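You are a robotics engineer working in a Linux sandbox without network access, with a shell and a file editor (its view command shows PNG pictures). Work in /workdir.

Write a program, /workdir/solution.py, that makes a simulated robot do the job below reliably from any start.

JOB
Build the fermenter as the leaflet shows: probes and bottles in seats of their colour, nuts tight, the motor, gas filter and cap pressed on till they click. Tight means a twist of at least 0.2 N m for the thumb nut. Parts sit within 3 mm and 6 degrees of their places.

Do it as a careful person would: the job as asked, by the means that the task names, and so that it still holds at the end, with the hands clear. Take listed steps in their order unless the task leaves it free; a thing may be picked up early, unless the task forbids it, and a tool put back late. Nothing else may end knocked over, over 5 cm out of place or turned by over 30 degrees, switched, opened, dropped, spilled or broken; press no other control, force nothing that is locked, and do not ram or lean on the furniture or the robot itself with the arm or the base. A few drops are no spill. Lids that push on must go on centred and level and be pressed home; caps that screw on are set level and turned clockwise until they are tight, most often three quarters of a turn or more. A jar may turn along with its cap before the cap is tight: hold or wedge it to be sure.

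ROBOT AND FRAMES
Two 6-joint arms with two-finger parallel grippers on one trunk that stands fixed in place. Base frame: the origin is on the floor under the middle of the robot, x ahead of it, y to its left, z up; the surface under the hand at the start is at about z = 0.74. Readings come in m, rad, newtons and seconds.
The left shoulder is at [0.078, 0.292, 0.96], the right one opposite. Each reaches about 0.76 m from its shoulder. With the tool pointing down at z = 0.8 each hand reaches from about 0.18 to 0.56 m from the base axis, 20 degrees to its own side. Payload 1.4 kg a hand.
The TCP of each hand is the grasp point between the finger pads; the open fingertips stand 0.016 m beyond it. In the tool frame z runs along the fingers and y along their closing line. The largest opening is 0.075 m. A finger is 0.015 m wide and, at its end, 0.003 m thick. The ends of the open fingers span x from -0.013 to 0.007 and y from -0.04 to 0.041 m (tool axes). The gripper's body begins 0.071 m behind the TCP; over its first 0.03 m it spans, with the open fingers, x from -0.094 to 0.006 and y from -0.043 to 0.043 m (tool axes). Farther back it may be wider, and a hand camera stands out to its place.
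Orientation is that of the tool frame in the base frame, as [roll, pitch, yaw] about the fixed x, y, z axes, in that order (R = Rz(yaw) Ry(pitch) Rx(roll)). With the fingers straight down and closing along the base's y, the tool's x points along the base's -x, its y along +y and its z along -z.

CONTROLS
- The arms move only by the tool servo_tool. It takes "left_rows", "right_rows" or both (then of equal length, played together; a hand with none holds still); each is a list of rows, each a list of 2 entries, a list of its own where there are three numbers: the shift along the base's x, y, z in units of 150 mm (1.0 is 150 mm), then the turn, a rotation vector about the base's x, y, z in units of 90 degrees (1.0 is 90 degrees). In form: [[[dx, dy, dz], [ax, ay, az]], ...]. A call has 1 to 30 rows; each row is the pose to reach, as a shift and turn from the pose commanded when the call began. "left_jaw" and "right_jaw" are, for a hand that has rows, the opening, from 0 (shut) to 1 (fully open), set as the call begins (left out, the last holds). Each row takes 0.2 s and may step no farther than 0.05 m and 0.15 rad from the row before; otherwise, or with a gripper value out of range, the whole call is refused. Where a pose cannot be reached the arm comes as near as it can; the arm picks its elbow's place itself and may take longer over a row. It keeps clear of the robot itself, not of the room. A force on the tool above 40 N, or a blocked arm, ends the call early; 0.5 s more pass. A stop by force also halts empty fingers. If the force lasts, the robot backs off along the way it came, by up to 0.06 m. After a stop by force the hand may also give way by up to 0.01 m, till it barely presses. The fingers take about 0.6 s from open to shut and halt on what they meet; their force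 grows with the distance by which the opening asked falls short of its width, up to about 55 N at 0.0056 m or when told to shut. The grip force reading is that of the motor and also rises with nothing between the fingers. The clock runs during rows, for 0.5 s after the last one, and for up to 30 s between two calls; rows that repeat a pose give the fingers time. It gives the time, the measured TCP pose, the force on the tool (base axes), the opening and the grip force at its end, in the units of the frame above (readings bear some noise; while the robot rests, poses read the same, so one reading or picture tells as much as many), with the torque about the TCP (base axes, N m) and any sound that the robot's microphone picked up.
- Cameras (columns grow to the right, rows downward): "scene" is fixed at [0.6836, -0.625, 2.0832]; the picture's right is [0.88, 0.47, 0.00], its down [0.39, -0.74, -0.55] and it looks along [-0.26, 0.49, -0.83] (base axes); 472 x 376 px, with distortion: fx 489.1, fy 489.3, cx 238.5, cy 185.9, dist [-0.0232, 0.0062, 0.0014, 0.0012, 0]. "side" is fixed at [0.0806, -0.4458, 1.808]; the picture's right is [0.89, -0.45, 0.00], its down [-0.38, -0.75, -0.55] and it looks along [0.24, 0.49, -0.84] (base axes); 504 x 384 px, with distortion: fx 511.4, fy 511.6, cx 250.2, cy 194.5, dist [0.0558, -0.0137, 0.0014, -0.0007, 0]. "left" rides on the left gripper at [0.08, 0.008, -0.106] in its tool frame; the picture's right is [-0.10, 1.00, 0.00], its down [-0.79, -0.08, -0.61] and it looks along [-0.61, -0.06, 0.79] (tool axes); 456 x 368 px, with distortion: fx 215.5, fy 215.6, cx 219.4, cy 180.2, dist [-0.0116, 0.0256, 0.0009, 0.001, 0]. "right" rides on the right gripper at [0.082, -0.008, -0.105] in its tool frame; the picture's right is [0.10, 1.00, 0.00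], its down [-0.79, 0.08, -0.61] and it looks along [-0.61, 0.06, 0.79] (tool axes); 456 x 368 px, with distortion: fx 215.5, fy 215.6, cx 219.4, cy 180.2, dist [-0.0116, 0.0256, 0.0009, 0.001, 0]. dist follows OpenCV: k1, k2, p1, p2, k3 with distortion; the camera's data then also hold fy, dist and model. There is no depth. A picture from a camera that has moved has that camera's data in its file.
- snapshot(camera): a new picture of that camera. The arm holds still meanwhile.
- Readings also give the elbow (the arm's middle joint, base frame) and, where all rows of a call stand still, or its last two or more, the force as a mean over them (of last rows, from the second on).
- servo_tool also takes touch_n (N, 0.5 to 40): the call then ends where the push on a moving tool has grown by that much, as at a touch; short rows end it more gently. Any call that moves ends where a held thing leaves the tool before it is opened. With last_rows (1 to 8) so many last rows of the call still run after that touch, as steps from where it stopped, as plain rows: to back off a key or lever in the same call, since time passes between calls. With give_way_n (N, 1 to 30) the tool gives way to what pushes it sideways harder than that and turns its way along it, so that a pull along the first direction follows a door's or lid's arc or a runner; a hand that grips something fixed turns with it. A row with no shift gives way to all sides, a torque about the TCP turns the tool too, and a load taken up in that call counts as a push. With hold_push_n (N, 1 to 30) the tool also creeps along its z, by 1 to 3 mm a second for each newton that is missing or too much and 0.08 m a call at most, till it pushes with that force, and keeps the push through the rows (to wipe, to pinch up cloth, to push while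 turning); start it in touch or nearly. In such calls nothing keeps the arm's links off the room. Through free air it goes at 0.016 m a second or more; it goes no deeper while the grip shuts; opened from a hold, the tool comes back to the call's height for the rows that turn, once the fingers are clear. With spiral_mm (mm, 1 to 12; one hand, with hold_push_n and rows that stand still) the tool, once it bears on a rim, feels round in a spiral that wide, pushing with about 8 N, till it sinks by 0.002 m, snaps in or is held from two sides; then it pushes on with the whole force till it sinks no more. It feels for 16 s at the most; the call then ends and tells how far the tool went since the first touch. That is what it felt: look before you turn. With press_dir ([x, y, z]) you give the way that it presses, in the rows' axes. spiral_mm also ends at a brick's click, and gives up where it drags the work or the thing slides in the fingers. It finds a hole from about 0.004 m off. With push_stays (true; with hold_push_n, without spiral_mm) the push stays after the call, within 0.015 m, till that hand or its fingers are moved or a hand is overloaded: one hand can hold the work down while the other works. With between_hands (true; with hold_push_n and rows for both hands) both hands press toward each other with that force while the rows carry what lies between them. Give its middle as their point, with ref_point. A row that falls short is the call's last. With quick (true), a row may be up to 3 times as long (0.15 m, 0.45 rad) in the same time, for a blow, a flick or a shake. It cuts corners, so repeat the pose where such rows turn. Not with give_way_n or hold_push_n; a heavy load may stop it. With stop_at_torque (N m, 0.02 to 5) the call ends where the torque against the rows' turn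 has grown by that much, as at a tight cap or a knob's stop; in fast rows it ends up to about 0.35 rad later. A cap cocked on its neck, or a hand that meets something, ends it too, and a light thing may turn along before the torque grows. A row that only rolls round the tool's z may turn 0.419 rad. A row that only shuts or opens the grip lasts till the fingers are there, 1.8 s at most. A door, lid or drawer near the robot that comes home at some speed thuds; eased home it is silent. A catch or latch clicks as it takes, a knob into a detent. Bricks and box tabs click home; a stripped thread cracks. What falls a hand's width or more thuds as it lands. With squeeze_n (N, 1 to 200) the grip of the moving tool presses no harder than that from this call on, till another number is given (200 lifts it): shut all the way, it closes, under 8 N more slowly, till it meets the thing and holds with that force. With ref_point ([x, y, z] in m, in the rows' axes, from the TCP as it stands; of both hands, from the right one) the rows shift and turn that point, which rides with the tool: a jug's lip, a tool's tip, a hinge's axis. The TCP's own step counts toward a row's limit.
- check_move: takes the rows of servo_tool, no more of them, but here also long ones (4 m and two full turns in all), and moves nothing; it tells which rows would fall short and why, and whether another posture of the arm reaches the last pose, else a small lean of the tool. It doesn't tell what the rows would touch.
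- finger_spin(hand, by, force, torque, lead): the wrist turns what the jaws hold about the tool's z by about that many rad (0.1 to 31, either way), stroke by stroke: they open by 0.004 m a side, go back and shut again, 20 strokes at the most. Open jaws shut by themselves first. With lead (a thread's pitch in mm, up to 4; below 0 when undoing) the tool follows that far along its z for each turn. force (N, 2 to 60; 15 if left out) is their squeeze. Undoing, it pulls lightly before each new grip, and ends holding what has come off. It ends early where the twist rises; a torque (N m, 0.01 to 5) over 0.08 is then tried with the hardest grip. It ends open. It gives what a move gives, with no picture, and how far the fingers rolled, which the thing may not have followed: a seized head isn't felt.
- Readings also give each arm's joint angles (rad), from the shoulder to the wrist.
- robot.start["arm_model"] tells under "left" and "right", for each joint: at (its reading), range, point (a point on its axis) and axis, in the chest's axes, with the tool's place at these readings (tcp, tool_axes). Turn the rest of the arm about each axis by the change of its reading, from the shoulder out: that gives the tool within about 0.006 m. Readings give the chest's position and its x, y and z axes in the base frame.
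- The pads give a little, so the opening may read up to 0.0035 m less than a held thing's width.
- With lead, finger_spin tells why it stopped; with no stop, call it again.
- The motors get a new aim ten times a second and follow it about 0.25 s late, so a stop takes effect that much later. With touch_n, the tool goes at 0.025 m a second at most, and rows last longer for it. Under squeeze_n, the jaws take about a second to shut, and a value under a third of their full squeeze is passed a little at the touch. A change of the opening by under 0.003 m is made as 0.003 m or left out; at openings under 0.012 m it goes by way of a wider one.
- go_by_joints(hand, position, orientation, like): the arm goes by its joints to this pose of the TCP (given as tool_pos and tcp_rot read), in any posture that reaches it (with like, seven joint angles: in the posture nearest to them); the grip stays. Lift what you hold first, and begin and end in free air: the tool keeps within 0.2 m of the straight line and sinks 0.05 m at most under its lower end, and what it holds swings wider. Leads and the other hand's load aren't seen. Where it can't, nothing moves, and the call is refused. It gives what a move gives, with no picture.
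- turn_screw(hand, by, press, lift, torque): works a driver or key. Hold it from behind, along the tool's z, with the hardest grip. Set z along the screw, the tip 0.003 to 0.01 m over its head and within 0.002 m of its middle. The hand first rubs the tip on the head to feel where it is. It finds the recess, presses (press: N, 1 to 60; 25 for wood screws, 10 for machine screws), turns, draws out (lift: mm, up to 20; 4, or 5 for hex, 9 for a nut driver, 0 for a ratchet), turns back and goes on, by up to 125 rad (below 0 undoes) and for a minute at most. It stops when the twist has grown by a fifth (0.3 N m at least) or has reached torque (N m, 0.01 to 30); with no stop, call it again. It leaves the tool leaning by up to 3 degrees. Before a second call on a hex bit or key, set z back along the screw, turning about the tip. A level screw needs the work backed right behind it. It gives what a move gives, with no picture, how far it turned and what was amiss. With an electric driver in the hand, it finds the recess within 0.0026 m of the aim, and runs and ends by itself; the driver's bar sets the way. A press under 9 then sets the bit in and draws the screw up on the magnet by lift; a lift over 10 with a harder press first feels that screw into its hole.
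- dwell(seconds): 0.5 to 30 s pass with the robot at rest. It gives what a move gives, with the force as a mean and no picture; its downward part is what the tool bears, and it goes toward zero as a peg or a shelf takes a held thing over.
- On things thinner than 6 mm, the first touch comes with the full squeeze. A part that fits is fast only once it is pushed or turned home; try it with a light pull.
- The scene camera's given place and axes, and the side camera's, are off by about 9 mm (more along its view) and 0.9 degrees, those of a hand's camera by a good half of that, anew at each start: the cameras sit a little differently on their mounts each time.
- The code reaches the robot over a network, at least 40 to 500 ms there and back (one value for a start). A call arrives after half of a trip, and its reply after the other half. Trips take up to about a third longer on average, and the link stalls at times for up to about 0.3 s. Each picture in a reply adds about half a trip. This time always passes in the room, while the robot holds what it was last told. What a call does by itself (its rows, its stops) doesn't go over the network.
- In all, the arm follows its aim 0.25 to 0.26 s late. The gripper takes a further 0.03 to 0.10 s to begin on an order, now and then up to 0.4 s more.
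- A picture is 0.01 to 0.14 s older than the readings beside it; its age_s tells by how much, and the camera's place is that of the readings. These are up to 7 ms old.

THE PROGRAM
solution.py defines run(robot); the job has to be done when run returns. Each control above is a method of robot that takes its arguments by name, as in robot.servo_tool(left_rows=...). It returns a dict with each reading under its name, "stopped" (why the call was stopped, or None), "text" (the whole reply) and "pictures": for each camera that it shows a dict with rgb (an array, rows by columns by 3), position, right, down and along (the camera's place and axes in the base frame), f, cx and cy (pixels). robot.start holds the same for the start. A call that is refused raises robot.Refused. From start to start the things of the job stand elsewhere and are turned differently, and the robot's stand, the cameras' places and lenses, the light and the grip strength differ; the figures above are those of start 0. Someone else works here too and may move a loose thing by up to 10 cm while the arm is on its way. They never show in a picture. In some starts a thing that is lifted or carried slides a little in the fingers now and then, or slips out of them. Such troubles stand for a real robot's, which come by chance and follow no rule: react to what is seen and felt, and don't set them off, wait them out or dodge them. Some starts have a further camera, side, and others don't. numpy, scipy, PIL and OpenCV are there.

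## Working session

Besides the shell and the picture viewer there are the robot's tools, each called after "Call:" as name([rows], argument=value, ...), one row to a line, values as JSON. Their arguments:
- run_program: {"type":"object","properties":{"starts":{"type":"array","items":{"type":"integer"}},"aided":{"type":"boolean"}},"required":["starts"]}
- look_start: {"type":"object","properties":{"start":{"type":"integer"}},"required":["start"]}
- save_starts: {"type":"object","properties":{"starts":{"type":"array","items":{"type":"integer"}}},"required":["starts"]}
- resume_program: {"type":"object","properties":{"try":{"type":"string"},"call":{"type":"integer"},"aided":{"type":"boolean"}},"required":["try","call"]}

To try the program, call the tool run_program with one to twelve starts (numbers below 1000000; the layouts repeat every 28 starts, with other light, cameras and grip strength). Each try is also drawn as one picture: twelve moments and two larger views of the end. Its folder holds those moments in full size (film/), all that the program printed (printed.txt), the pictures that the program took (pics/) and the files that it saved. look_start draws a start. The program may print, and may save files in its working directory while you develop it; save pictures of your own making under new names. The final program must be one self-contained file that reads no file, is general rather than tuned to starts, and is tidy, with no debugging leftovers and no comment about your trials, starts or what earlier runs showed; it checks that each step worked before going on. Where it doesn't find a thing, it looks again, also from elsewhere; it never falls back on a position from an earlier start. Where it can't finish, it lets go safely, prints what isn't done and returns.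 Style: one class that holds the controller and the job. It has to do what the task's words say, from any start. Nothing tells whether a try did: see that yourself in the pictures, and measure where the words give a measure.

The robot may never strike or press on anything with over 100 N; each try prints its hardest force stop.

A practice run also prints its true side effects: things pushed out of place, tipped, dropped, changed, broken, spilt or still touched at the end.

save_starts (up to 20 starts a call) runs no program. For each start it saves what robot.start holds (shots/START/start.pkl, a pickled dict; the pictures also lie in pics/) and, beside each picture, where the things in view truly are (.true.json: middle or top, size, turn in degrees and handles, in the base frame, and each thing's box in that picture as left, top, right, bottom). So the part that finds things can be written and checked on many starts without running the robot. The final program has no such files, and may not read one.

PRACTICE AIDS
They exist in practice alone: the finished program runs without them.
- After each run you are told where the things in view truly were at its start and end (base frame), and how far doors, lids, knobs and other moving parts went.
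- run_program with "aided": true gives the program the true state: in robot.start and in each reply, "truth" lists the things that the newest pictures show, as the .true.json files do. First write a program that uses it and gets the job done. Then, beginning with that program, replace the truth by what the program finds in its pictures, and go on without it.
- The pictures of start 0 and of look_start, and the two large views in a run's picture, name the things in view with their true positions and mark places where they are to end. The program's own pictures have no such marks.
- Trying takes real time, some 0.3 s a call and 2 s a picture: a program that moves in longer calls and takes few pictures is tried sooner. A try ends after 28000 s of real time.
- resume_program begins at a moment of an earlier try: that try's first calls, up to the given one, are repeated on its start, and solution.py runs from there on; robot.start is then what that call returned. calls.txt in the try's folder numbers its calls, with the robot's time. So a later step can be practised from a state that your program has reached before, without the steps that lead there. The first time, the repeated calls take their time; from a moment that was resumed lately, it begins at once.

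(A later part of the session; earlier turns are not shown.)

```bash
cd /workdir; ls -la; ls src
```

```text
total 456
drwxr-xr-x  9 agent agent  4096 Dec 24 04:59 .
drwxr-xr-x 22 root  root   4096 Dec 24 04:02 ..
-rw-r--r--  1 agent agent   521 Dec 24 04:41 an2.py
-rw-r--r--  1 agent agent   649 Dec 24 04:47 an3.py
-rw-r--r--  1 agent agent   968 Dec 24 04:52 an4.py
-rw-r--r--  1 agent agent  3352 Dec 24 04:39 armfit.py
-rw-r--r--  1 agent agent   362 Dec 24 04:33 b2.py
-rw-r--r--  1 agent agent  5854 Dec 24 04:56 bundle.py
-rw-r--r--  1 agent agent  3813 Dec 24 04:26 coarse.py
-rw-r--r--  1 agent agent 32026 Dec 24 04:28 coarse20.pkl
-rw-r--r--  1 agent agent 36504 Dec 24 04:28 coarse27.pkl
-rw-r--r--  1 agent agent 27171 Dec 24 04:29 coarse35.pkl
-rw-r--r--  1 agent agent  2355 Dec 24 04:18 ex1.py
-rw-r--r--  1 agent agent  2073 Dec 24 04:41 ex2.py
-rw-r--r--  1 agent agent  1913 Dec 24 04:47 ex3.py
-rw-r--r--  1 agent agent  1875 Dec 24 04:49 ex4.py
-rw-r--r--  1 agent agent  2154 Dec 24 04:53 ex5.py
-rw-r--r--  1 agent agent  1408 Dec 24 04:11 ex_base.py
-rw-r--r--  1 agent agent 54842 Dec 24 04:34 fit20.pkl
-rw-r--r--  1 agent agent 63609 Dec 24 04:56 fit27.pkl
-rw-r--r--  1 agent agent 45933 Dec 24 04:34 fit35.pkl
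-rw-r--r--  1 agent agent  2952 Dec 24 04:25 fitfinger.py
-rw-r--r--  1 agent agent  6613 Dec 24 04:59 geo.py
-rw-r--r--  1 agent agent  1329 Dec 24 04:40 kfit.py
-rw-r--r--  1 agent agent  2415 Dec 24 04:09 kin.py
-rw-r--r--  1 agent agent  1910 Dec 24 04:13 leaf.py
-rw-r--r--  1 agent agent 26373 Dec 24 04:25 mounts.pkl
drwxr-xr-x  3 agent agent  4096 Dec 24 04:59 old
-rw-r--r--  1 agent agent  4922 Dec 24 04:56 par.json
-rw-r--r--  1 agent agent   346 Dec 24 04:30 par0.json
drwxr-xr-x  2 agent agent  4096 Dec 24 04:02 pics
drwxr-xr-x 15 agent agent  4096 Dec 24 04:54 runs
-rw-r--r--  1 agent agent   325 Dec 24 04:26 sheet.py
drwxr-xr-x 42 agent agent  4096 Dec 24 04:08 shots
-rw-r--r--  1 agent agent  4569 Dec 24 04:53 solution.py
drwxr-xr-x  2 agent agent  4096 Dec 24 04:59 src
drwxr-xr-x  3 agent agent  4096 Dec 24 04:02 start0
-rw-r--r--  1 agent agent   670 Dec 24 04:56 t.py
-rw-r--r--  1 agent agent   151 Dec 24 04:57 t2.py
-rw-r--r--  1 agent agent   863 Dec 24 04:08 tab.py
-rw-r--r--  1 agent agent   537 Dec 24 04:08 tab2.py
-rw-r--r--  1 agent agent   885 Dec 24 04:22 tools.py
drwxr-xr-x  2 agent agent  4096 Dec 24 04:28 v
a_head.py
b_math.py
c_paints.py
d_vision.py
e_parts.py
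```

```bash
cd /workdir; cat src/a_head.py src/b_math.py src/c_paints.py
```

```text
"""Builds the bench fermenter with two soft, imprecise arms.

Every part is known by its shape. The hand cameras fit these shapes to the edges in their
pictures; one Kalman filter turns the fits into the places of the parts, the way a part
sits in the fingers, and the errors of the arms and the cameras.
"""
import itertools
from types import SimpleNamespace as Record

import cv2
import numpy as np
from numpy.linalg import inv as inverse
from scipy.spatial import ConvexHull
from scipy.spatial.transform import Rotation

MM = 1e-3
DEG = np.pi / 180
TABLE_Z = 0.74
HANDS = ("left", "right")
UP = np.array([0.0, 0.0, 1.0])


# ---------------------------------------------------------------- poses (4x4, singly or stacked)

def length(vectors):
    return np.sqrt(np.square(vectors).sum(-1))


def unit(vectors):
    return vectors / np.maximum(length(vectors), 1e-12)[..., None]


def wrap(angle):
    return (angle + np.pi) % (2 * np.pi) - np.pi


def polar(radius, degrees):
    return radius * np.cos(degrees * DEG), radius * np.sin(degrees * DEG)


def skew(v):
    return np.array([[0, -v[2], v[1]], [v[2], 0, -v[0]], [-v[1], v[0], 0]], float)


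def pose(position=(0, 0, 0), turn=(0, 0, 0)):
    """A pose from a position and a rotation vector or matrix."""
    result = np.eye(4)
    result[:3, :3] = turn if np.ndim(turn) == 2 else cv2.Rodrigues(np.array(turn, float))[0]
    result[:3, 3] = position
    return result


def hinge(axis, angles, point=(0, 0, 0)):
    """The moves that turn about an axis through a point."""
    across = np.zeros((4, 4))
    across[:3, :3] = skew(axis)
    across[:3, 3] = -skew(axis) @ point
    angles = np.asarray(angles)[..., None, None]
    return np.eye(4) + np.sin(angles) * across + (1 - np.cos(angles)) * (across @ across)


def apply(frame, points):
    """Many points in one frame, or one point in many."""
    return np.asarray(points, float) @ frame[..., :3, :3].swapaxes(-1, -2) + frame[..., :3, 3]


def raised(frame, height):
    return pose(UP * height) @ frame


def rotation_vector(frame):
    return Rotation.from_matrix(frame[..., :3, :3]).as_rotvec()


def adjoint(frame):
    """Carries a small move (shift, turn) from a frame's own axes to those it is given in."""
    turn = frame[:3, :3]
    return np.block([[turn, skew(frame[:3, 3]) @ turn], [np.zeros((3, 3)), turn]])


def swing(axis, start, end):
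    """The angle about an axis from one direction to another."""
    return np.arctan2(np.cross(start, end) @ axis, (start * end).sum(-1) - (start @ axis) * (end @ axis))


def doubt(shift, turn, frame=None):
    """The covariance of a pose that is unsure by so many mm and mrad about a frame within it."""
    spread = np.diag(np.r_[np.ones(3) * shift, np.ones(3) * turn] * 1e-3)
    if frame is not None:
        spread = adjoint(frame) @ spread
    return spread @ spread.T


# ---------------------------------------------------------------- arm geometry

JOINTS = [0, 1, 3, 4, 5, 6]
SHOULDER, ELBOW, WRIST = 1, 2, [3, 4, 5]
STIFFNESS = np.array([80.0, 80.0, 80.0, 10.0, 10.0, 10.0])
FRICTION_LAG = np.array([0.004, 0.018, 0.012, 0.014, 0.013, 0.011])
BACKLASH = np.array([0.0016, 0.0, 0.0, 0.0006, 0.0014, 0.001])
SAG = np.array([0.0, -0.028, 0.004, -0.082, -0.138, 0.0])
HAND_MIDDLE = (-0.044, 0.0, -0.12)


def make_chain(model, chest):
    points = np.array(model["point"])[JOINTS] + chest
    axes = unit(np.array(model["axis"])[JOINTS])
    at, (low, high) = np.array(model["at"])[JOINTS], np.array(model["range"])[JOINTS].T
    tool = pose(np.add(model["tcp"], chest), Rotation.from_matrix(np.transpose(model["tool_axes"])).as_matrix())
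    wrist = points[5] + axes[5] * ((points[4] - points[5]) @ axes[5])
    bend = swing(axes[1], points[2] - points[1], points[3] - points[2])
    low[ELBOW] = at[ELBOW] - bend + 0.3
    return Record(points=points, axes=axes, at=at, low=low + 0.01, high=high - 0.01, tool=tool, wrist=wrist, bend=bend)


def link_moves(chain, joints):
    turns = (hinge(chain.axes[k], joints[..., k] - chain.at[k], chain.points[k]) for k in range(6))
    return list(itertools.accumulate(turns, np.matmul))


def forward(chain, joints):
    return link_moves(chain, joints)[-1] @ chain.tool


def joint_rates(chain, joints, point):
    """For each joint, how a turn of it shifts a point of the tool and turns the tool."""
    moves = link_moves(chain, joints)
    spot = apply(moves[-1] @ chain.tool, point)
    axes = np.stack([move[..., :3, :3] @ axis for move, axis in zip(moves, chain.axes)], -2)
    levers = np.stack([spot - apply(move, centre) for move, centre in zip(moves, chain.points)], -2)
    return np.concatenate([np.cross(axes, levers), axes], -1)


def backward(chain, tools):
    """The joint angles for tool poses. Out of reach, the elbow comes out straight."""
    def solve(tools):
        points, axes = chain.points, chain.axes
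        move = tools @ inverse(chain.tool)
        waist = swing(axes[0], chain.wrist - points[0], apply(move, chain.wrist) - points[0])
        move = hinge(axes[0], -waist, points[0]) @ move
        pitch = swing(axes[1], axes[5], move[..., :3, :3] @ axes[5])
        reach = apply(move, chain.wrist) + apply(hinge(axes[1], pitch), points[3] - chain.wrist) - points[1]
        move = hinge(axes[1], -pitch) @ move
        lean = swing(axes[4], axes[5], move[..., :3, :3] @ axes[5])
        roll = swing(axes[5], axes[4], (hinge(axes[4], -lean) @ move)[..., :3, :3] @ axes[4])
        upper, fore = length(points[2] - points[1]), length(points[3] - points[2])
        bend = np.arccos(np.clip((length(reach) ** 2 - upper ** 2 - fore ** 2) / (2 * upper * fore), -1, 1))
        lift = swing(axes[1], points[2] - points[1], reach)
        lift = lift - np.arctan2(fore * np.sin(bend), upper + fore * np.cos(bend))
        bend = bend - chain.bend
        return wrap(chain.at + np.stack([waist, lift, bend, pitch - lift - bend, lean, roll], -1))

    rough = solve(tools)
    return rough + np.clip(rough - solve(forward(chain, rough)), -0.01, 0.01)


def joint_room(chain, joints):
    return np.minimum(joints - chain.low, chain.high - joints).min(-1)


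# ---------------------------------------------------------------- paints

# Colours are (log brightness, red against green, blue against yellow), in pictures scaled so that
# the table shows TABLE_RGB. For each paint: its colour facing up, facing sideways, and the spread.
TABLE_RGB = np.array([0.33, 0.42, 0.53], np.float32)
PAINTS = {
    "unknown": ((-0.7, -0.07, 0.1), (-0.7, -0.07, 0.1), (0.7, 0.15, 0.25)),
    "void": ((-1.0, -0.1, 0.2), (-1.0, -0.1, 0.2), (0.7, 0.15, 0.25)),
    "table": ((-0.8, -0.19, 0.33), (-0.8, -0.19, 0.33), (0.3, 0.05, 0.08)),
    "paper": ((-0.5, -0.06, 0.06), (-0.6, -0.06, 0.06), (0.35, 0.05, 0.09)),
    "white": ((-0.37, -0.06, 0.06), (-0.64, -0.07, 0.09), (0.28, 0.05, 0.08)),
    "glass": ((-0.25, -0.1, 0.11), (-0.58, -0.12, 0.14), (0.22, 0.05, 0.08)),
    "steel": ((-0.6, -0.08, 0.1), (-0.9, -0.09, 0.13), (0.38, 0.05, 0.09)),
    "black": ((-1.54, -0.07, 0.1), (-1.8, -0.06, 0.08), (0.3, 0.07, 0.11)),
    "robot": ((-1.45, -0.07, 0.1), (-1.7, -0.07, 0.1), (0.35, 0.07, 0.1)),
    "hole": ((-1.6, -0.13, 0.2), (-1.6, -0.13, 0.2), (0.5, 0.12, 0.2)),
    "red": ((-1.0, 0.85, -0.52), (-1.5, 0.81, -0.46), (0.35, 0.22, 0.18)),
    "maroon": ((-1.9, 0.6, -0.35), (-2.0, 0.6, -0.35), (0.5, 0.45, 0.3)),
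    "orange": ((-0.82, 0.71, -0.8), (-1.2, 0.65, -0.69), (0.3, 0.14, 0.18)),
    "yellow": ((-0.76, 0.17, -0.92), (-0.97, 0.17, -0.88), (0.3, 0.09, 0.2)),
    "gold": ((-0.95, 0.2, -0.79), (-1.45, 0.12, -0.65), (0.42, 0.11, 0.22)),
    "beige": ((-0.6, 0.02, -0.2), (-0.95, 0.0, -0.15), (0.35, 0.06, 0.11)),
    "green": ((-1.2, -0.75, -0.11), (-1.38, -0.7, -0.12), (0.3, 0.17, 0.13)),
    "blue": ((-1.06, -0.32, 0.89), (-1.35, -0.28, 0.81), (0.3, 0.1, 0.16)),
}
PAINT = {name: number for number, name in enumerate(PAINTS)}
PAINT_TOP, PAINT_SIDE, PAINT_SPREAD = np.array(list(PAINTS.values()), np.float32).transpose(1, 0, 2)
```

```bash
cd /workdir; cat src/d_vision.py
```

```text
# ---------------------------------------------------------------- shapes and rays

CELL = 2 * MM
MAP_CORNER = np.array([-0.1, -0.8])
MAP_SIZE = (520, 880)
WORK_AREA = (0.15, -0.66), (0.78, 0.84)


def make_shape(lathes=(), blocks=()):
    """A shape from turned profiles (x, y, [(r, z, paint)]) and convex blocks (corners, paint),
    both in mm, with sample points along its edges."""
    bands, hulls, points, tangents, corners = [], [], [], [], []
    for x, y, profile in lathes:
        centre = np.array([x, y, 0]) * MM
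        for (r0, z0, _), (r1, z1, paint) in zip(profile, profile[1:]):
            bands.append((x * MM, y * MM, r0 * MM, z0 * MM, r1 * MM, z1 * MM, PAINT[paint]))
        for r, z in dict.fromkeys((r, z) for r, z, _ in profile if r > 0):
            count = int(np.sqrt(round(r) + 1) * 9)
            angles = np.arange(count) * 2 * np.pi / count
            ring = np.c_[np.cos(angles), np.sin(angles), 0 * angles] * r * MM
            points.append(centre + ring + UP * z * MM)
            tangents.append(np.cross(UP, ring) * 2 * np.pi / count)
    for vertices, paint in blocks:
        vertices = np.array(vertices, float) * MM
        hull = ConvexHull(vertices)
        hulls.append((np.unique(hull.equations.round(6), axis=0), PAINT[paint]))
        corners.append(vertices)
        creases = sorted(sorted(set(hull.simplices[face]) & set(hull.simplices[other]))
                         for face, others in enumerate(hull.neighbors) for other in others
                         if face < other and hull.equations[face, :3] @ hull.equations[other, :3] < 0.8)
        for a, b in vertices[creases]:
            count = int(length(b - a) / (5.03 * MM)) + 1
            points.append(a + np.outer(np.arange(count) + 0.5, b - a) / count)
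            tangents.append(np.tile((b - a) / count, (count, 1)))
    cloud = np.vstack(points + corners)
    centre = (cloud.min(0) + cloud.max(0)) / 2
    return Record(bands=np.array(bands).reshape(-1, 7), hulls=hulls, points=np.vstack(points),
                  tangents=np.vstack(tangents), centre=centre, reach=length(cloud - centre).max(),
                  low=cloud.min(0) - MM, high=cloud.max(0) + MM, height=cloud[:, 2].max())


def box(x0, x1, y0, y1, z0, z1):
    return list(itertools.product((x0, x1), (y0, y1), (z0, z1)))


def tube(inner, outer, foot, top, paint, at=(0, 0)):
    corners = (inner, foot), (outer, foot), (outer, top), (inner, top), (inner, foot)
    return *at, [(r, z, paint) for r, z in corners]


def disc(radius, height, paint, at=(0, 0)):
    return *at, [(radius, height + 0.05, paint), (0, height + 0.05, paint)]


def stack(*levels, at=(0, 0), foot=0):
    """A solid profile from levels of (radius or a cone's two radii, top, paint)."""
    profile = [(0, foot, levels[0][2])]
    for radii, top, paint in levels:
        lower, upper = np.broadcast_to(radii, 2)
        radius, height, below = profile[-1]
        if lower != radius:
            profile.append((lower, height, paint if lower > radius else below))
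        profile.append((upper, top, paint))
    return *at, profile + [(0, *profile[-1][1:])]


def shape_edges(shape, eye):
    """Points and steps along the creases of a shape and its outlines as seen from a point."""
    points, tangents = [shape.points], [shape.tangents]
    for x, y, r0, z0, r1, z1, _ in shape.bands:
        if z1 - z0 < 1.7 * MM:
            continue
        cosine = (r0 + (r1 - r0) * (eye[2] - z0) / (z1 - z0)) / (np.hypot(eye[0] - x, eye[1] - y) + 1e-9)
        if abs(cosine) >= 1:
            continue
        count = int((z1 - z0) / (2.53 * MM)) + 1
        for side in (-1, 1):
            angle = np.arctan2(eye[1] - y, eye[0] - x) + side * np.arccos(cosine)
            c, s = np.cos(angle), np.sin(angle)
            step = np.array([(r1 - r0) * c, (r1 - r0) * s, z1 - z0]) / count
            points.append((x + r0 * c, y + r0 * s, z0) + (np.arange(count)[:, None] + 0.5) * step)
            tangents.append(np.broadcast_to(step, (count, 3)))
    return np.vstack(points), np.vstack(tangents)


def cast_shape(shape, eye, rays):
    """Depth, paint and surface normal where rays first meet a shape (all in its frame)."""
    count = len(rays)
    depth, paint, normal = np.full(count, np.inf), np.zeros(count, int), np.zeros((count, 3))
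    rows = np.arange(count)
    if len(shape.bands):
        x, y, r0, z0, r1, z1, paints = shape.bands.T
        ex, ey = eye[0] - x, eye[1] - y
        dx, dy, dz = rays[:, :1], rays[:, 1:2], rays[:, 2:]
        flat = z0 == z1
        slope = (r1 - r0) / np.where(flat, 1, z1 - z0)
        r_eye = r0 + slope * (eye[2] - z0)
        dd, de, ee = dx * dx + dy * dy, dx * ex + dy * ey, ex * ex + ey * ey
        a, b = dd - (slope * dz) ** 2, de - r_eye * slope * dz
        t = (-b - np.sign(z1 - z0) * np.sqrt(b * b - a * (ee - r_eye ** 2))) / a
        t = np.where(flat, (z0 - eye[2]) / dz, t)
        z, rr = eye[2] + t * dz, (dd * t + 2 * de) * t + ee
        within = np.where(flat, (rr - r0 * r0) * (rr - r1 * r1), (z - z0) * (z - z1)) <= 0
        t = np.where(within & (t > 0), t, np.inf)
        k = t.argmin(1)
        depth, paint = t[rows, k], paints[k].astype(int)
        outward = unit(np.c_[ex[k], ey[k]] + np.minimum(depth, 9)[:, None] * rays[:, :2])
        normal = unit(np.c_[outward * (z1 - z0)[k, None], (r0 - r1)[k]])
    for planes, hull_paint in shape.hulls:
        rate = rays @ planes[:, :3].T
        t = -(planes[:, :3] @ eye + planes[:, 3]) / rate
        entry = np.where(rate < 0, t, -np.inf)
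        k = entry.argmax(1)
        near = entry[rows, k]
        hit = (near > 0) & (near < np.where(rate >= 0, t, np.inf).min(1)) & (near < depth)
        depth[hit], paint[hit], normal[hit] = near[hit], hull_paint, planes[k[hit], :3]
    return depth, paint, normal


def cast(scene, camera, rays):
    """Depth, paint, normal and owner of what rays (camera axes, z = 1) meet in a scene, which
    is a list of (shape, pose)."""
    eye, rays = camera[:3, 3], rays @ camera[:3, :3].T
    with np.errstate(all="ignore"):
        depth = (TABLE_Z - eye[2]) / rays[:, 2]
        spot = eye[:2] + depth[:, None] * rays[:, :2]
        on_table = (depth > 0) & (abs(spot - (0.5, 0.1)) < (0.36, 0.8)).all(1)
        depth = np.where(on_table, depth, 9.0)
        paint = np.where(on_table, PAINT["table"], PAINT["unknown"])
        normal, owner = np.tile(UP, (len(rays), 1)), np.full(len(rays), -1)
        for index, (shape, frame) in enumerate(scene):
            local_eye, local = (eye - frame[:3, 3]) @ frame[:3, :3], rays @ frame[:3, :3]
            t0, t1 = (shape.low - local_eye) / local, (shape.high - local_eye) / local
            near = np.flatnonzero(np.minimum(t0, t1).max(1).clip(0) < np.maximum(t0, t1).min(1))
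            if len(near):
                t, p, n = cast_shape(shape, local_eye, local[near])
                first = t < depth[near] + np.where(owner[near] < 0, 0.02, 0)
                near = near[first]
                depth[near], paint[near], owner[near] = t[first], p[first], index
                normal[near] = n[first] @ frame[:3, :3].T
    return depth, paint, normal, owner


def top_view(shape, frame):
    """The map cells that a shape covers, with its height and paint in each."""
    corners = apply(frame, box(*np.c_[shape.low, shape.high].ravel()))
    (x0, y0), (x1, y1) = map_cells(corners.min(0)), map_cells(corners.max(0))
    cells = np.mgrid[x0:x1 + 1, y0:y1 + 1].reshape(2, -1).T
    eye = frame[:3, 3] + 30 * UP
    rays = np.c_[(cells * CELL + MAP_CORNER - eye[:2]) / 30, -np.ones(len(cells))]
    with np.errstate(all="ignore"):
        depth, paint, _ = cast_shape(shape, apply(inverse(frame), eye), rays @ frame[:3, :3])
    hit = np.isfinite(depth)
    return cells[hit], eye[2] - depth[hit], paint[hit]


def map_cells(points):
    return np.clip(((points[..., :2] - MAP_CORNER) / CELL + 0.5).astype(int), 0, np.subtract(MAP_SIZE, 1))


def heights_at(relief, points):
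    cells = map_cells(points)
    return relief[cells[..., 0], cells[..., 1]]


# ---------------------------------------------------------------- pictures

def project(view, points):
    return points[..., :2] / np.maximum(points[..., 2:], 1e-3) * view.focal + view.centre


def pixel_rays(view, pixels):
    return np.c_[(pixels - view.centre) / view.focal, np.ones(len(pixels))]


def in_picture(view, pixels, margin=0):
    return ((pixels >= margin) & (pixels <= view.size - 1 - margin)).all(-1)


def sample(image, pixels):
    """Image values at a two-dimensional array of pixel places."""
    return cv2.remap(image, pixels.astype(np.float32), None, cv2.INTER_LINEAR, borderMode=cv2.BORDER_REPLICATE)


def make_view(picture):
    """An undistorted picture with its colours as (log brightness, red, blue) against the table's."""
    focal = np.array([picture["f"], picture.get("fy", picture["f"])])
    centre = np.array([picture["cx"], picture["cy"]])
    matrix = np.array([[focal[0], 0, centre[0]], [0, focal[1], centre[1]], [0, 0, 1]])
    rgb = np.asarray(picture["rgb"], np.float32)
    size = rgb.shape[1::-1]
    maps = cv2.initUndistortRectifyMap(matrix, np.array(picture.get("dist", np.zeros(5)), float), None, matrix,
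                                       size, cv2.CV_32FC1)
    rgb = cv2.GaussianBlur(cv2.remap(rgb, *maps, cv2.INTER_CUBIC, borderMode=cv2.BORDER_REPLICATE), (0, 0), 0.55)
    axes = Rotation.from_matrix(np.array([picture[k] for k in ("right", "down", "along")]).T).as_matrix()
    view = Record(focal=focal, centre=centre, matrix=matrix, size=np.array(size),
                  camera=pose(picture["position"], axes))
    pixels = np.mgrid[2:size[0]:4, 2:size[1]:4].reshape(2, -1).T
    logs = np.log(rgb[pixels[:, 1], pixels[:, 0]].clip(0) + 4)
    blueness = logs[:, 2] - logs[:, 0]
    usable = (abs(logs[:, 1] - logs[:, 0] - 0.53 * blueness) < 0.12) & (logs[:, 1] > 3.5) & (blueness < 0.85)
    usable &= (pixel_rays(view, pixels) @ axes[2] < 0) | (usable.sum() < 50)
    if usable.sum() > 20:
        logs = logs[usable & (abs(blueness - np.percentile(blueness[usable], 93) + 0.04) < 0.08)]
    table = np.exp(np.median(logs, 0)) - 4
    view.rgb = (rgb * TABLE_RGB / table).clip(0).astype(np.float32)
    red, green, blue = cv2.split(view.rgb)
    grey = (red + green + blue) / 3 + 0.04
    view.colour = cv2.merge([np.log(grey), (red - green) / grey, (blue - (red + green) / 2) / grey])
    return view


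def likeness(colour, mean, spread):
    return 1 / (1 + np.square(np.square((colour - mean) / spread).sum(-1) / 9))


def visible_edges(view, shape, frame, others):
    """The edge samples of a shape that show in a view, with the colours expected on their two
    sides and the rates at which a small move of the shape shifts them across the picture."""
    scene = [(shape, frame)] + others
    relative = inverse(view.camera) @ frame
    points, steps = shape_edges(shape, inverse(relative)[:3, 3])
    seen = apply(relative, points)
    pixels = project(view, seen)
    keep = np.flatnonzero(in_picture(view, pixels, 5) & (seen[:, 2] > 0.03))
    keep = keep[cast(scene, view.camera, pixel_rays(view, pixels[keep]))[0] > seen[keep, 2] - 0.7 * MM]
    along = (project(view, apply(relative, points[keep] + 0.01 * steps[keep])) - pixels[keep]) * 100
    across = unit(along[:, ::-1] * (1, -1))
    beside = pixel_rays(view, np.vstack([pixels[keep] - 0.8 * across, pixels[keep] + 0.8 * across]))
    depth, paint, normal, owner = (np.stack(np.split(both, 2)) for both in cast(scene, view.camera, beside))
    good = (paint[0] != paint[1]) | (abs(normal[0, :, 2] - normal[1, :, 2]) > 0.6)
    good &= (depth.min(0) > seen[keep, 2] - 12 * MM) & (np.choose(depth.argmin(0), owner) == 0)
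    good &= (paint != PAINT["void"]).all(0)
    keep, across, paint = keep[good], across[good], paint[:, good]
    colours = PAINT_SIDE[paint] + (PAINT_TOP[paint] - PAINT_SIDE[paint]) * normal[:, good, 2:]
    spreads = PAINT_SPREAD[paint]
    contrast = length((colours[1] - colours[0]) / np.hypot(*spreads))
    scaled = across * view.focal / seen[keep, 2:]
    gradient = np.c_[scaled, -(scaled * seen[keep, :2]).sum(1) / seen[keep, 2]] @ relative[:3, :3]
    return Record(pixels=pixels[keep], across=across, colours=colours, spreads=spreads,
                  weight=np.minimum(length(along[good]) / 4, 1) * np.clip(contrast / 2.5, 0.3, 1),
                  rates=np.c_[gradient, np.cross(points[keep], gradient)])


def find_edges(view, edges, reach):
    """For each edge sample, the offsets and merits of the three likeliest edges within reach."""
    offsets = np.arange(-reach - 2, reach + 2.1, 0.5)
    spots = edges.pixels[:, None] + offsets[:, None] * edges.across[:, None]
    aside = edges.across[:, None, ::-1] * (0.7, -0.7)
    rgb = sample(view.rgb, spots + aside) + sample(view.rgb, spots - aside)
    colour = sample(view.colour, spots)
    brightest = colour[:, 2 * reach - 2:2 * reach + 11, 0].max(1)
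    shade = min(np.median(brightest - edges.colours[..., 0].max(0)), 0)
    rise = rgb[:, 2:] - rgb[:, :-2]
    slope = np.sqrt(np.square(rise @ (0.3, 0.59, 0.11)) + 0.15 * np.square(rise).sum(-1))
    slope = slope[:, :-2] + 2 * slope[:, 1:-1] + slope[:, 2:]
    before, here, after = slope[:, 1:-3], slope[:, 2:-2], slope[:, 3:-1]
    peak = (here > before) & (here >= after)
    place = offsets[4:-4] + 0.25 * peak * (after - before) / np.maximum(2 * here - before - after, 1e-9)
    means, spreads = edges.colours[:, :, None] + (0.7 * shade, 0, 0), edges.spreads[:, :, None]
    step = means[1] - means[0]
    axis = step / np.square(spreads).sum(0)
    contrast = ((colour[:, 7:-1] - colour[:, 1:-7]) * axis).sum(-1) / ((step * axis).sum(-1) + 1e-6)
    match = 0.15 + likeness(colour[:, :-8], means[0], spreads[0])
    match *= 0.15 + likeness(colour[:, 8:], means[1], spreads[1])
    sharp = here / (rgb[:, 4:-4].mean(-1) + 0.3)
    merit = peak * np.clip(contrast * 2, 0, 1) * np.minimum(match, 1) * np.clip((sharp - 0.04) / 0.12, 0, 1)
    best = np.argsort(-merit * np.exp(-0.5 * (offsets[4:-4] / reach) ** 2), 1)[:, :3]
    return np.take_along_axis(place, best, 1), np.take_along_axis(merit, best, 1)


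def likeliest_move(edges, offsets, merits, spread):
    """The move of a shape, out of a shrinking cloud of random ones, that meets the most edges."""
    random = np.random.default_rng(0)
    some = random.permutation(len(offsets))[:200]
    rates, offsets, merits = edges.rates[some], offsets[some].T, (merits * edges.weight[:, None])[some].T
    values, vectors = np.linalg.eigh(spread)
    root = vectors * np.sqrt(values.clip(0))
    mean, cloud = np.zeros(6), np.eye(6)
    for count in (600, 250, 250, 150, 150, 150):
        draws = random.multivariate_normal(mean, cloud, count)
        shifts = draws @ (rates @ root).T
        tolerance = 0.8 + 0.4 * shifts.std(0).mean()
        scores = (merits / (1 + ((offsets - shifts[:, None]) / tolerance) ** 2)).max(1).sum(1)
        best = draws[np.argsort(0.004 * np.square(draws).sum(1) - scores / edges.weight[some].sum())[:15]]
        mean, cloud = best.mean(0), 1.3 * np.cov(best.T) + 0.05 * cloud
    return root @ best[0]


def fit_shape(view, shape, frame, spread, others):
    """Fits a shape, whose pose is unsure by a covariance, to a view. Gives what the view says about
    the move (information, pull), how much edge should show (evidence) and the share that does."""
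    move, unsure = np.zeros(6), spread
    for _ in range(4):
        edges = visible_edges(view, shape, frame @ pose(move[:3], move[3:]), others)
        if edges.weight.sum() < 3:
            return Record(evidence=0.0, support=0.0)
        rates, rows = edges.rates, np.arange(len(edges.rates))
        blur = np.sqrt(np.percentile((rates @ unsure * rates).sum(1), 90))
        offsets, merits = find_edges(view, edges, int(np.clip(2.5 * blur + 2, 3, 32)))
        step = likeliest_move(edges, offsets, merits, unsure) if blur > 1.5 else np.zeros(6)
        for tolerance in np.array([1.8, 1.2, 0.9, 0.9]) * max(1, blur / 5):
            chances = merits * np.exp(-0.5 * ((offsets - (rates @ step)[:, None]) / tolerance) ** 2)
            trust = chances.max(1) * edges.weight
            weighted = rates.T * trust / (0.6 * tolerance) ** 2
            information, pull = weighted @ rates, weighted @ (offsets[rows, chances.argmax(1)] + rates @ move)
            step = np.linalg.solve(np.eye(6) + spread @ information, spread @ pull) - move
        move, unsure = move + step, unsure * 0.12
        if blur < 5 and abs(rates @ step).max() < 2:
            break
    return Record(move=move, information=information, pull=pull, evidence=edges.weight.sum(),
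                  support=trust.sum() / edges.weight.sum(), shift=np.sqrt(np.mean((rates @ move) ** 2)))


def likely_places(views, shape, attitude, headings, count):
    """The poses on the table at which a shape's paints, seen from above, best match some views."""
    middle = np.array(MAP_SIZE) // 2
    cells, heights, paints = top_view(shape, pose((*(middle * CELL + MAP_CORNER), TABLE_Z)) @ attitude)
    covered = np.zeros(MAP_SIZE, np.uint8)
    covered[tuple(cells.T)] = 1
    around = np.argwhere(cv2.dilate(covered, np.ones((13, 13))) > cv2.dilate(covered, np.ones((7, 7))))
    keys = paints * 1000 + (heights / max(6 * MM, np.ptp(heights) / 5)).astype(int)
    groups = sorted((keys == key for key in np.unique(keys)), key=np.sum)[-7:]
    layers = [(cells[group], np.median(heights[group]), paints[group][0], group.sum() ** 0.3) for group in groups]
    layers.append((around, TABLE_Z, PAINT["table"], 0.4 * sum(layer[3] for layer in layers)))
    window = map_cells(np.array(WORK_AREA))
    (x0, y0), (x1, y1) = window
    scores = np.zeros((len(headings), x1 - x0, y1 - y0), np.float32)
    for spots, height, paint, weight in layers:
        spots = np.random.default_rng(0).permutation(spots)[:40] - middle
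        plan = np.pad(paint_plan(views, paint, height) * np.float32(weight / len(spots)), 60)
        for score, heading in zip(scores, headings):
            for dx, dy in np.rint(spots @ hinge(UP, heading)[:2, :2].T).astype(int) + 60:
                score += plan[x0 + dx:x1 + dx, y0 + dy:y1 + dy]
    best, places = scores.max(0), []
    for _ in range(count):
        x, y = np.unravel_index(best.argmax(), best.shape)
        spot = (window[0] + (x, y)) * CELL + MAP_CORNER
        places.append(pose((*spot, TABLE_Z), UP * headings[scores[:, x, y].argmax()]) @ attitude)
        cv2.circle(best, (int(y), int(x)), 6, -9.0, -1)
    return places


def paint_plan(views, paint, height):
    """A map of how well the views agree that there is a paint at a height."""
    total = np.zeros((*MAP_SIZE, 2), np.float32)
    for view in views:
        colour = 0.7 * PAINT_TOP[paint] + 0.3 * PAINT_SIDE[paint]
        votes = likeness(view.colour, colour, PAINT_SPREAD[paint] * np.float32((1.5, 0.9, 0.9))) - 0.4
        plane = np.array([[0, CELL, MAP_CORNER[0]], [CELL, 0, MAP_CORNER[1]], [0, 0, height], [0, 0, 1]])
        warp = view.matrix @ (inverse(view.camera) @ plane)[:3]
        total += cv2.warpPerspective(cv2.merge([votes * view.open, view.open]), warp, MAP_SIZE[::-1],
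                                     flags=cv2.INTER_LINEAR | cv2.WARP_INVERSE_MAP)
    return total[..., 0] / (total[..., 1] + 0.3)


def open_table(view, scene):
    """A weight for each pixel: how closely it shows a part of the table with nothing known on it."""
    grid = np.mgrid[1.5:view.size[0]:4, 1.5:view.size[1]:4]
    rays = pixel_rays(view, grid.reshape(2, -1).T)
    depth, _, _, owner = cast(scene, view.camera, rays)
    weight = ((owner < 0) * np.clip((0.75 - depth) / 0.4, 0, 1)).reshape(grid.shape[1:]).T
    return cv2.resize(cv2.erode(weight.astype(np.float32), np.ones((2, 2))), tuple(view.size))
```

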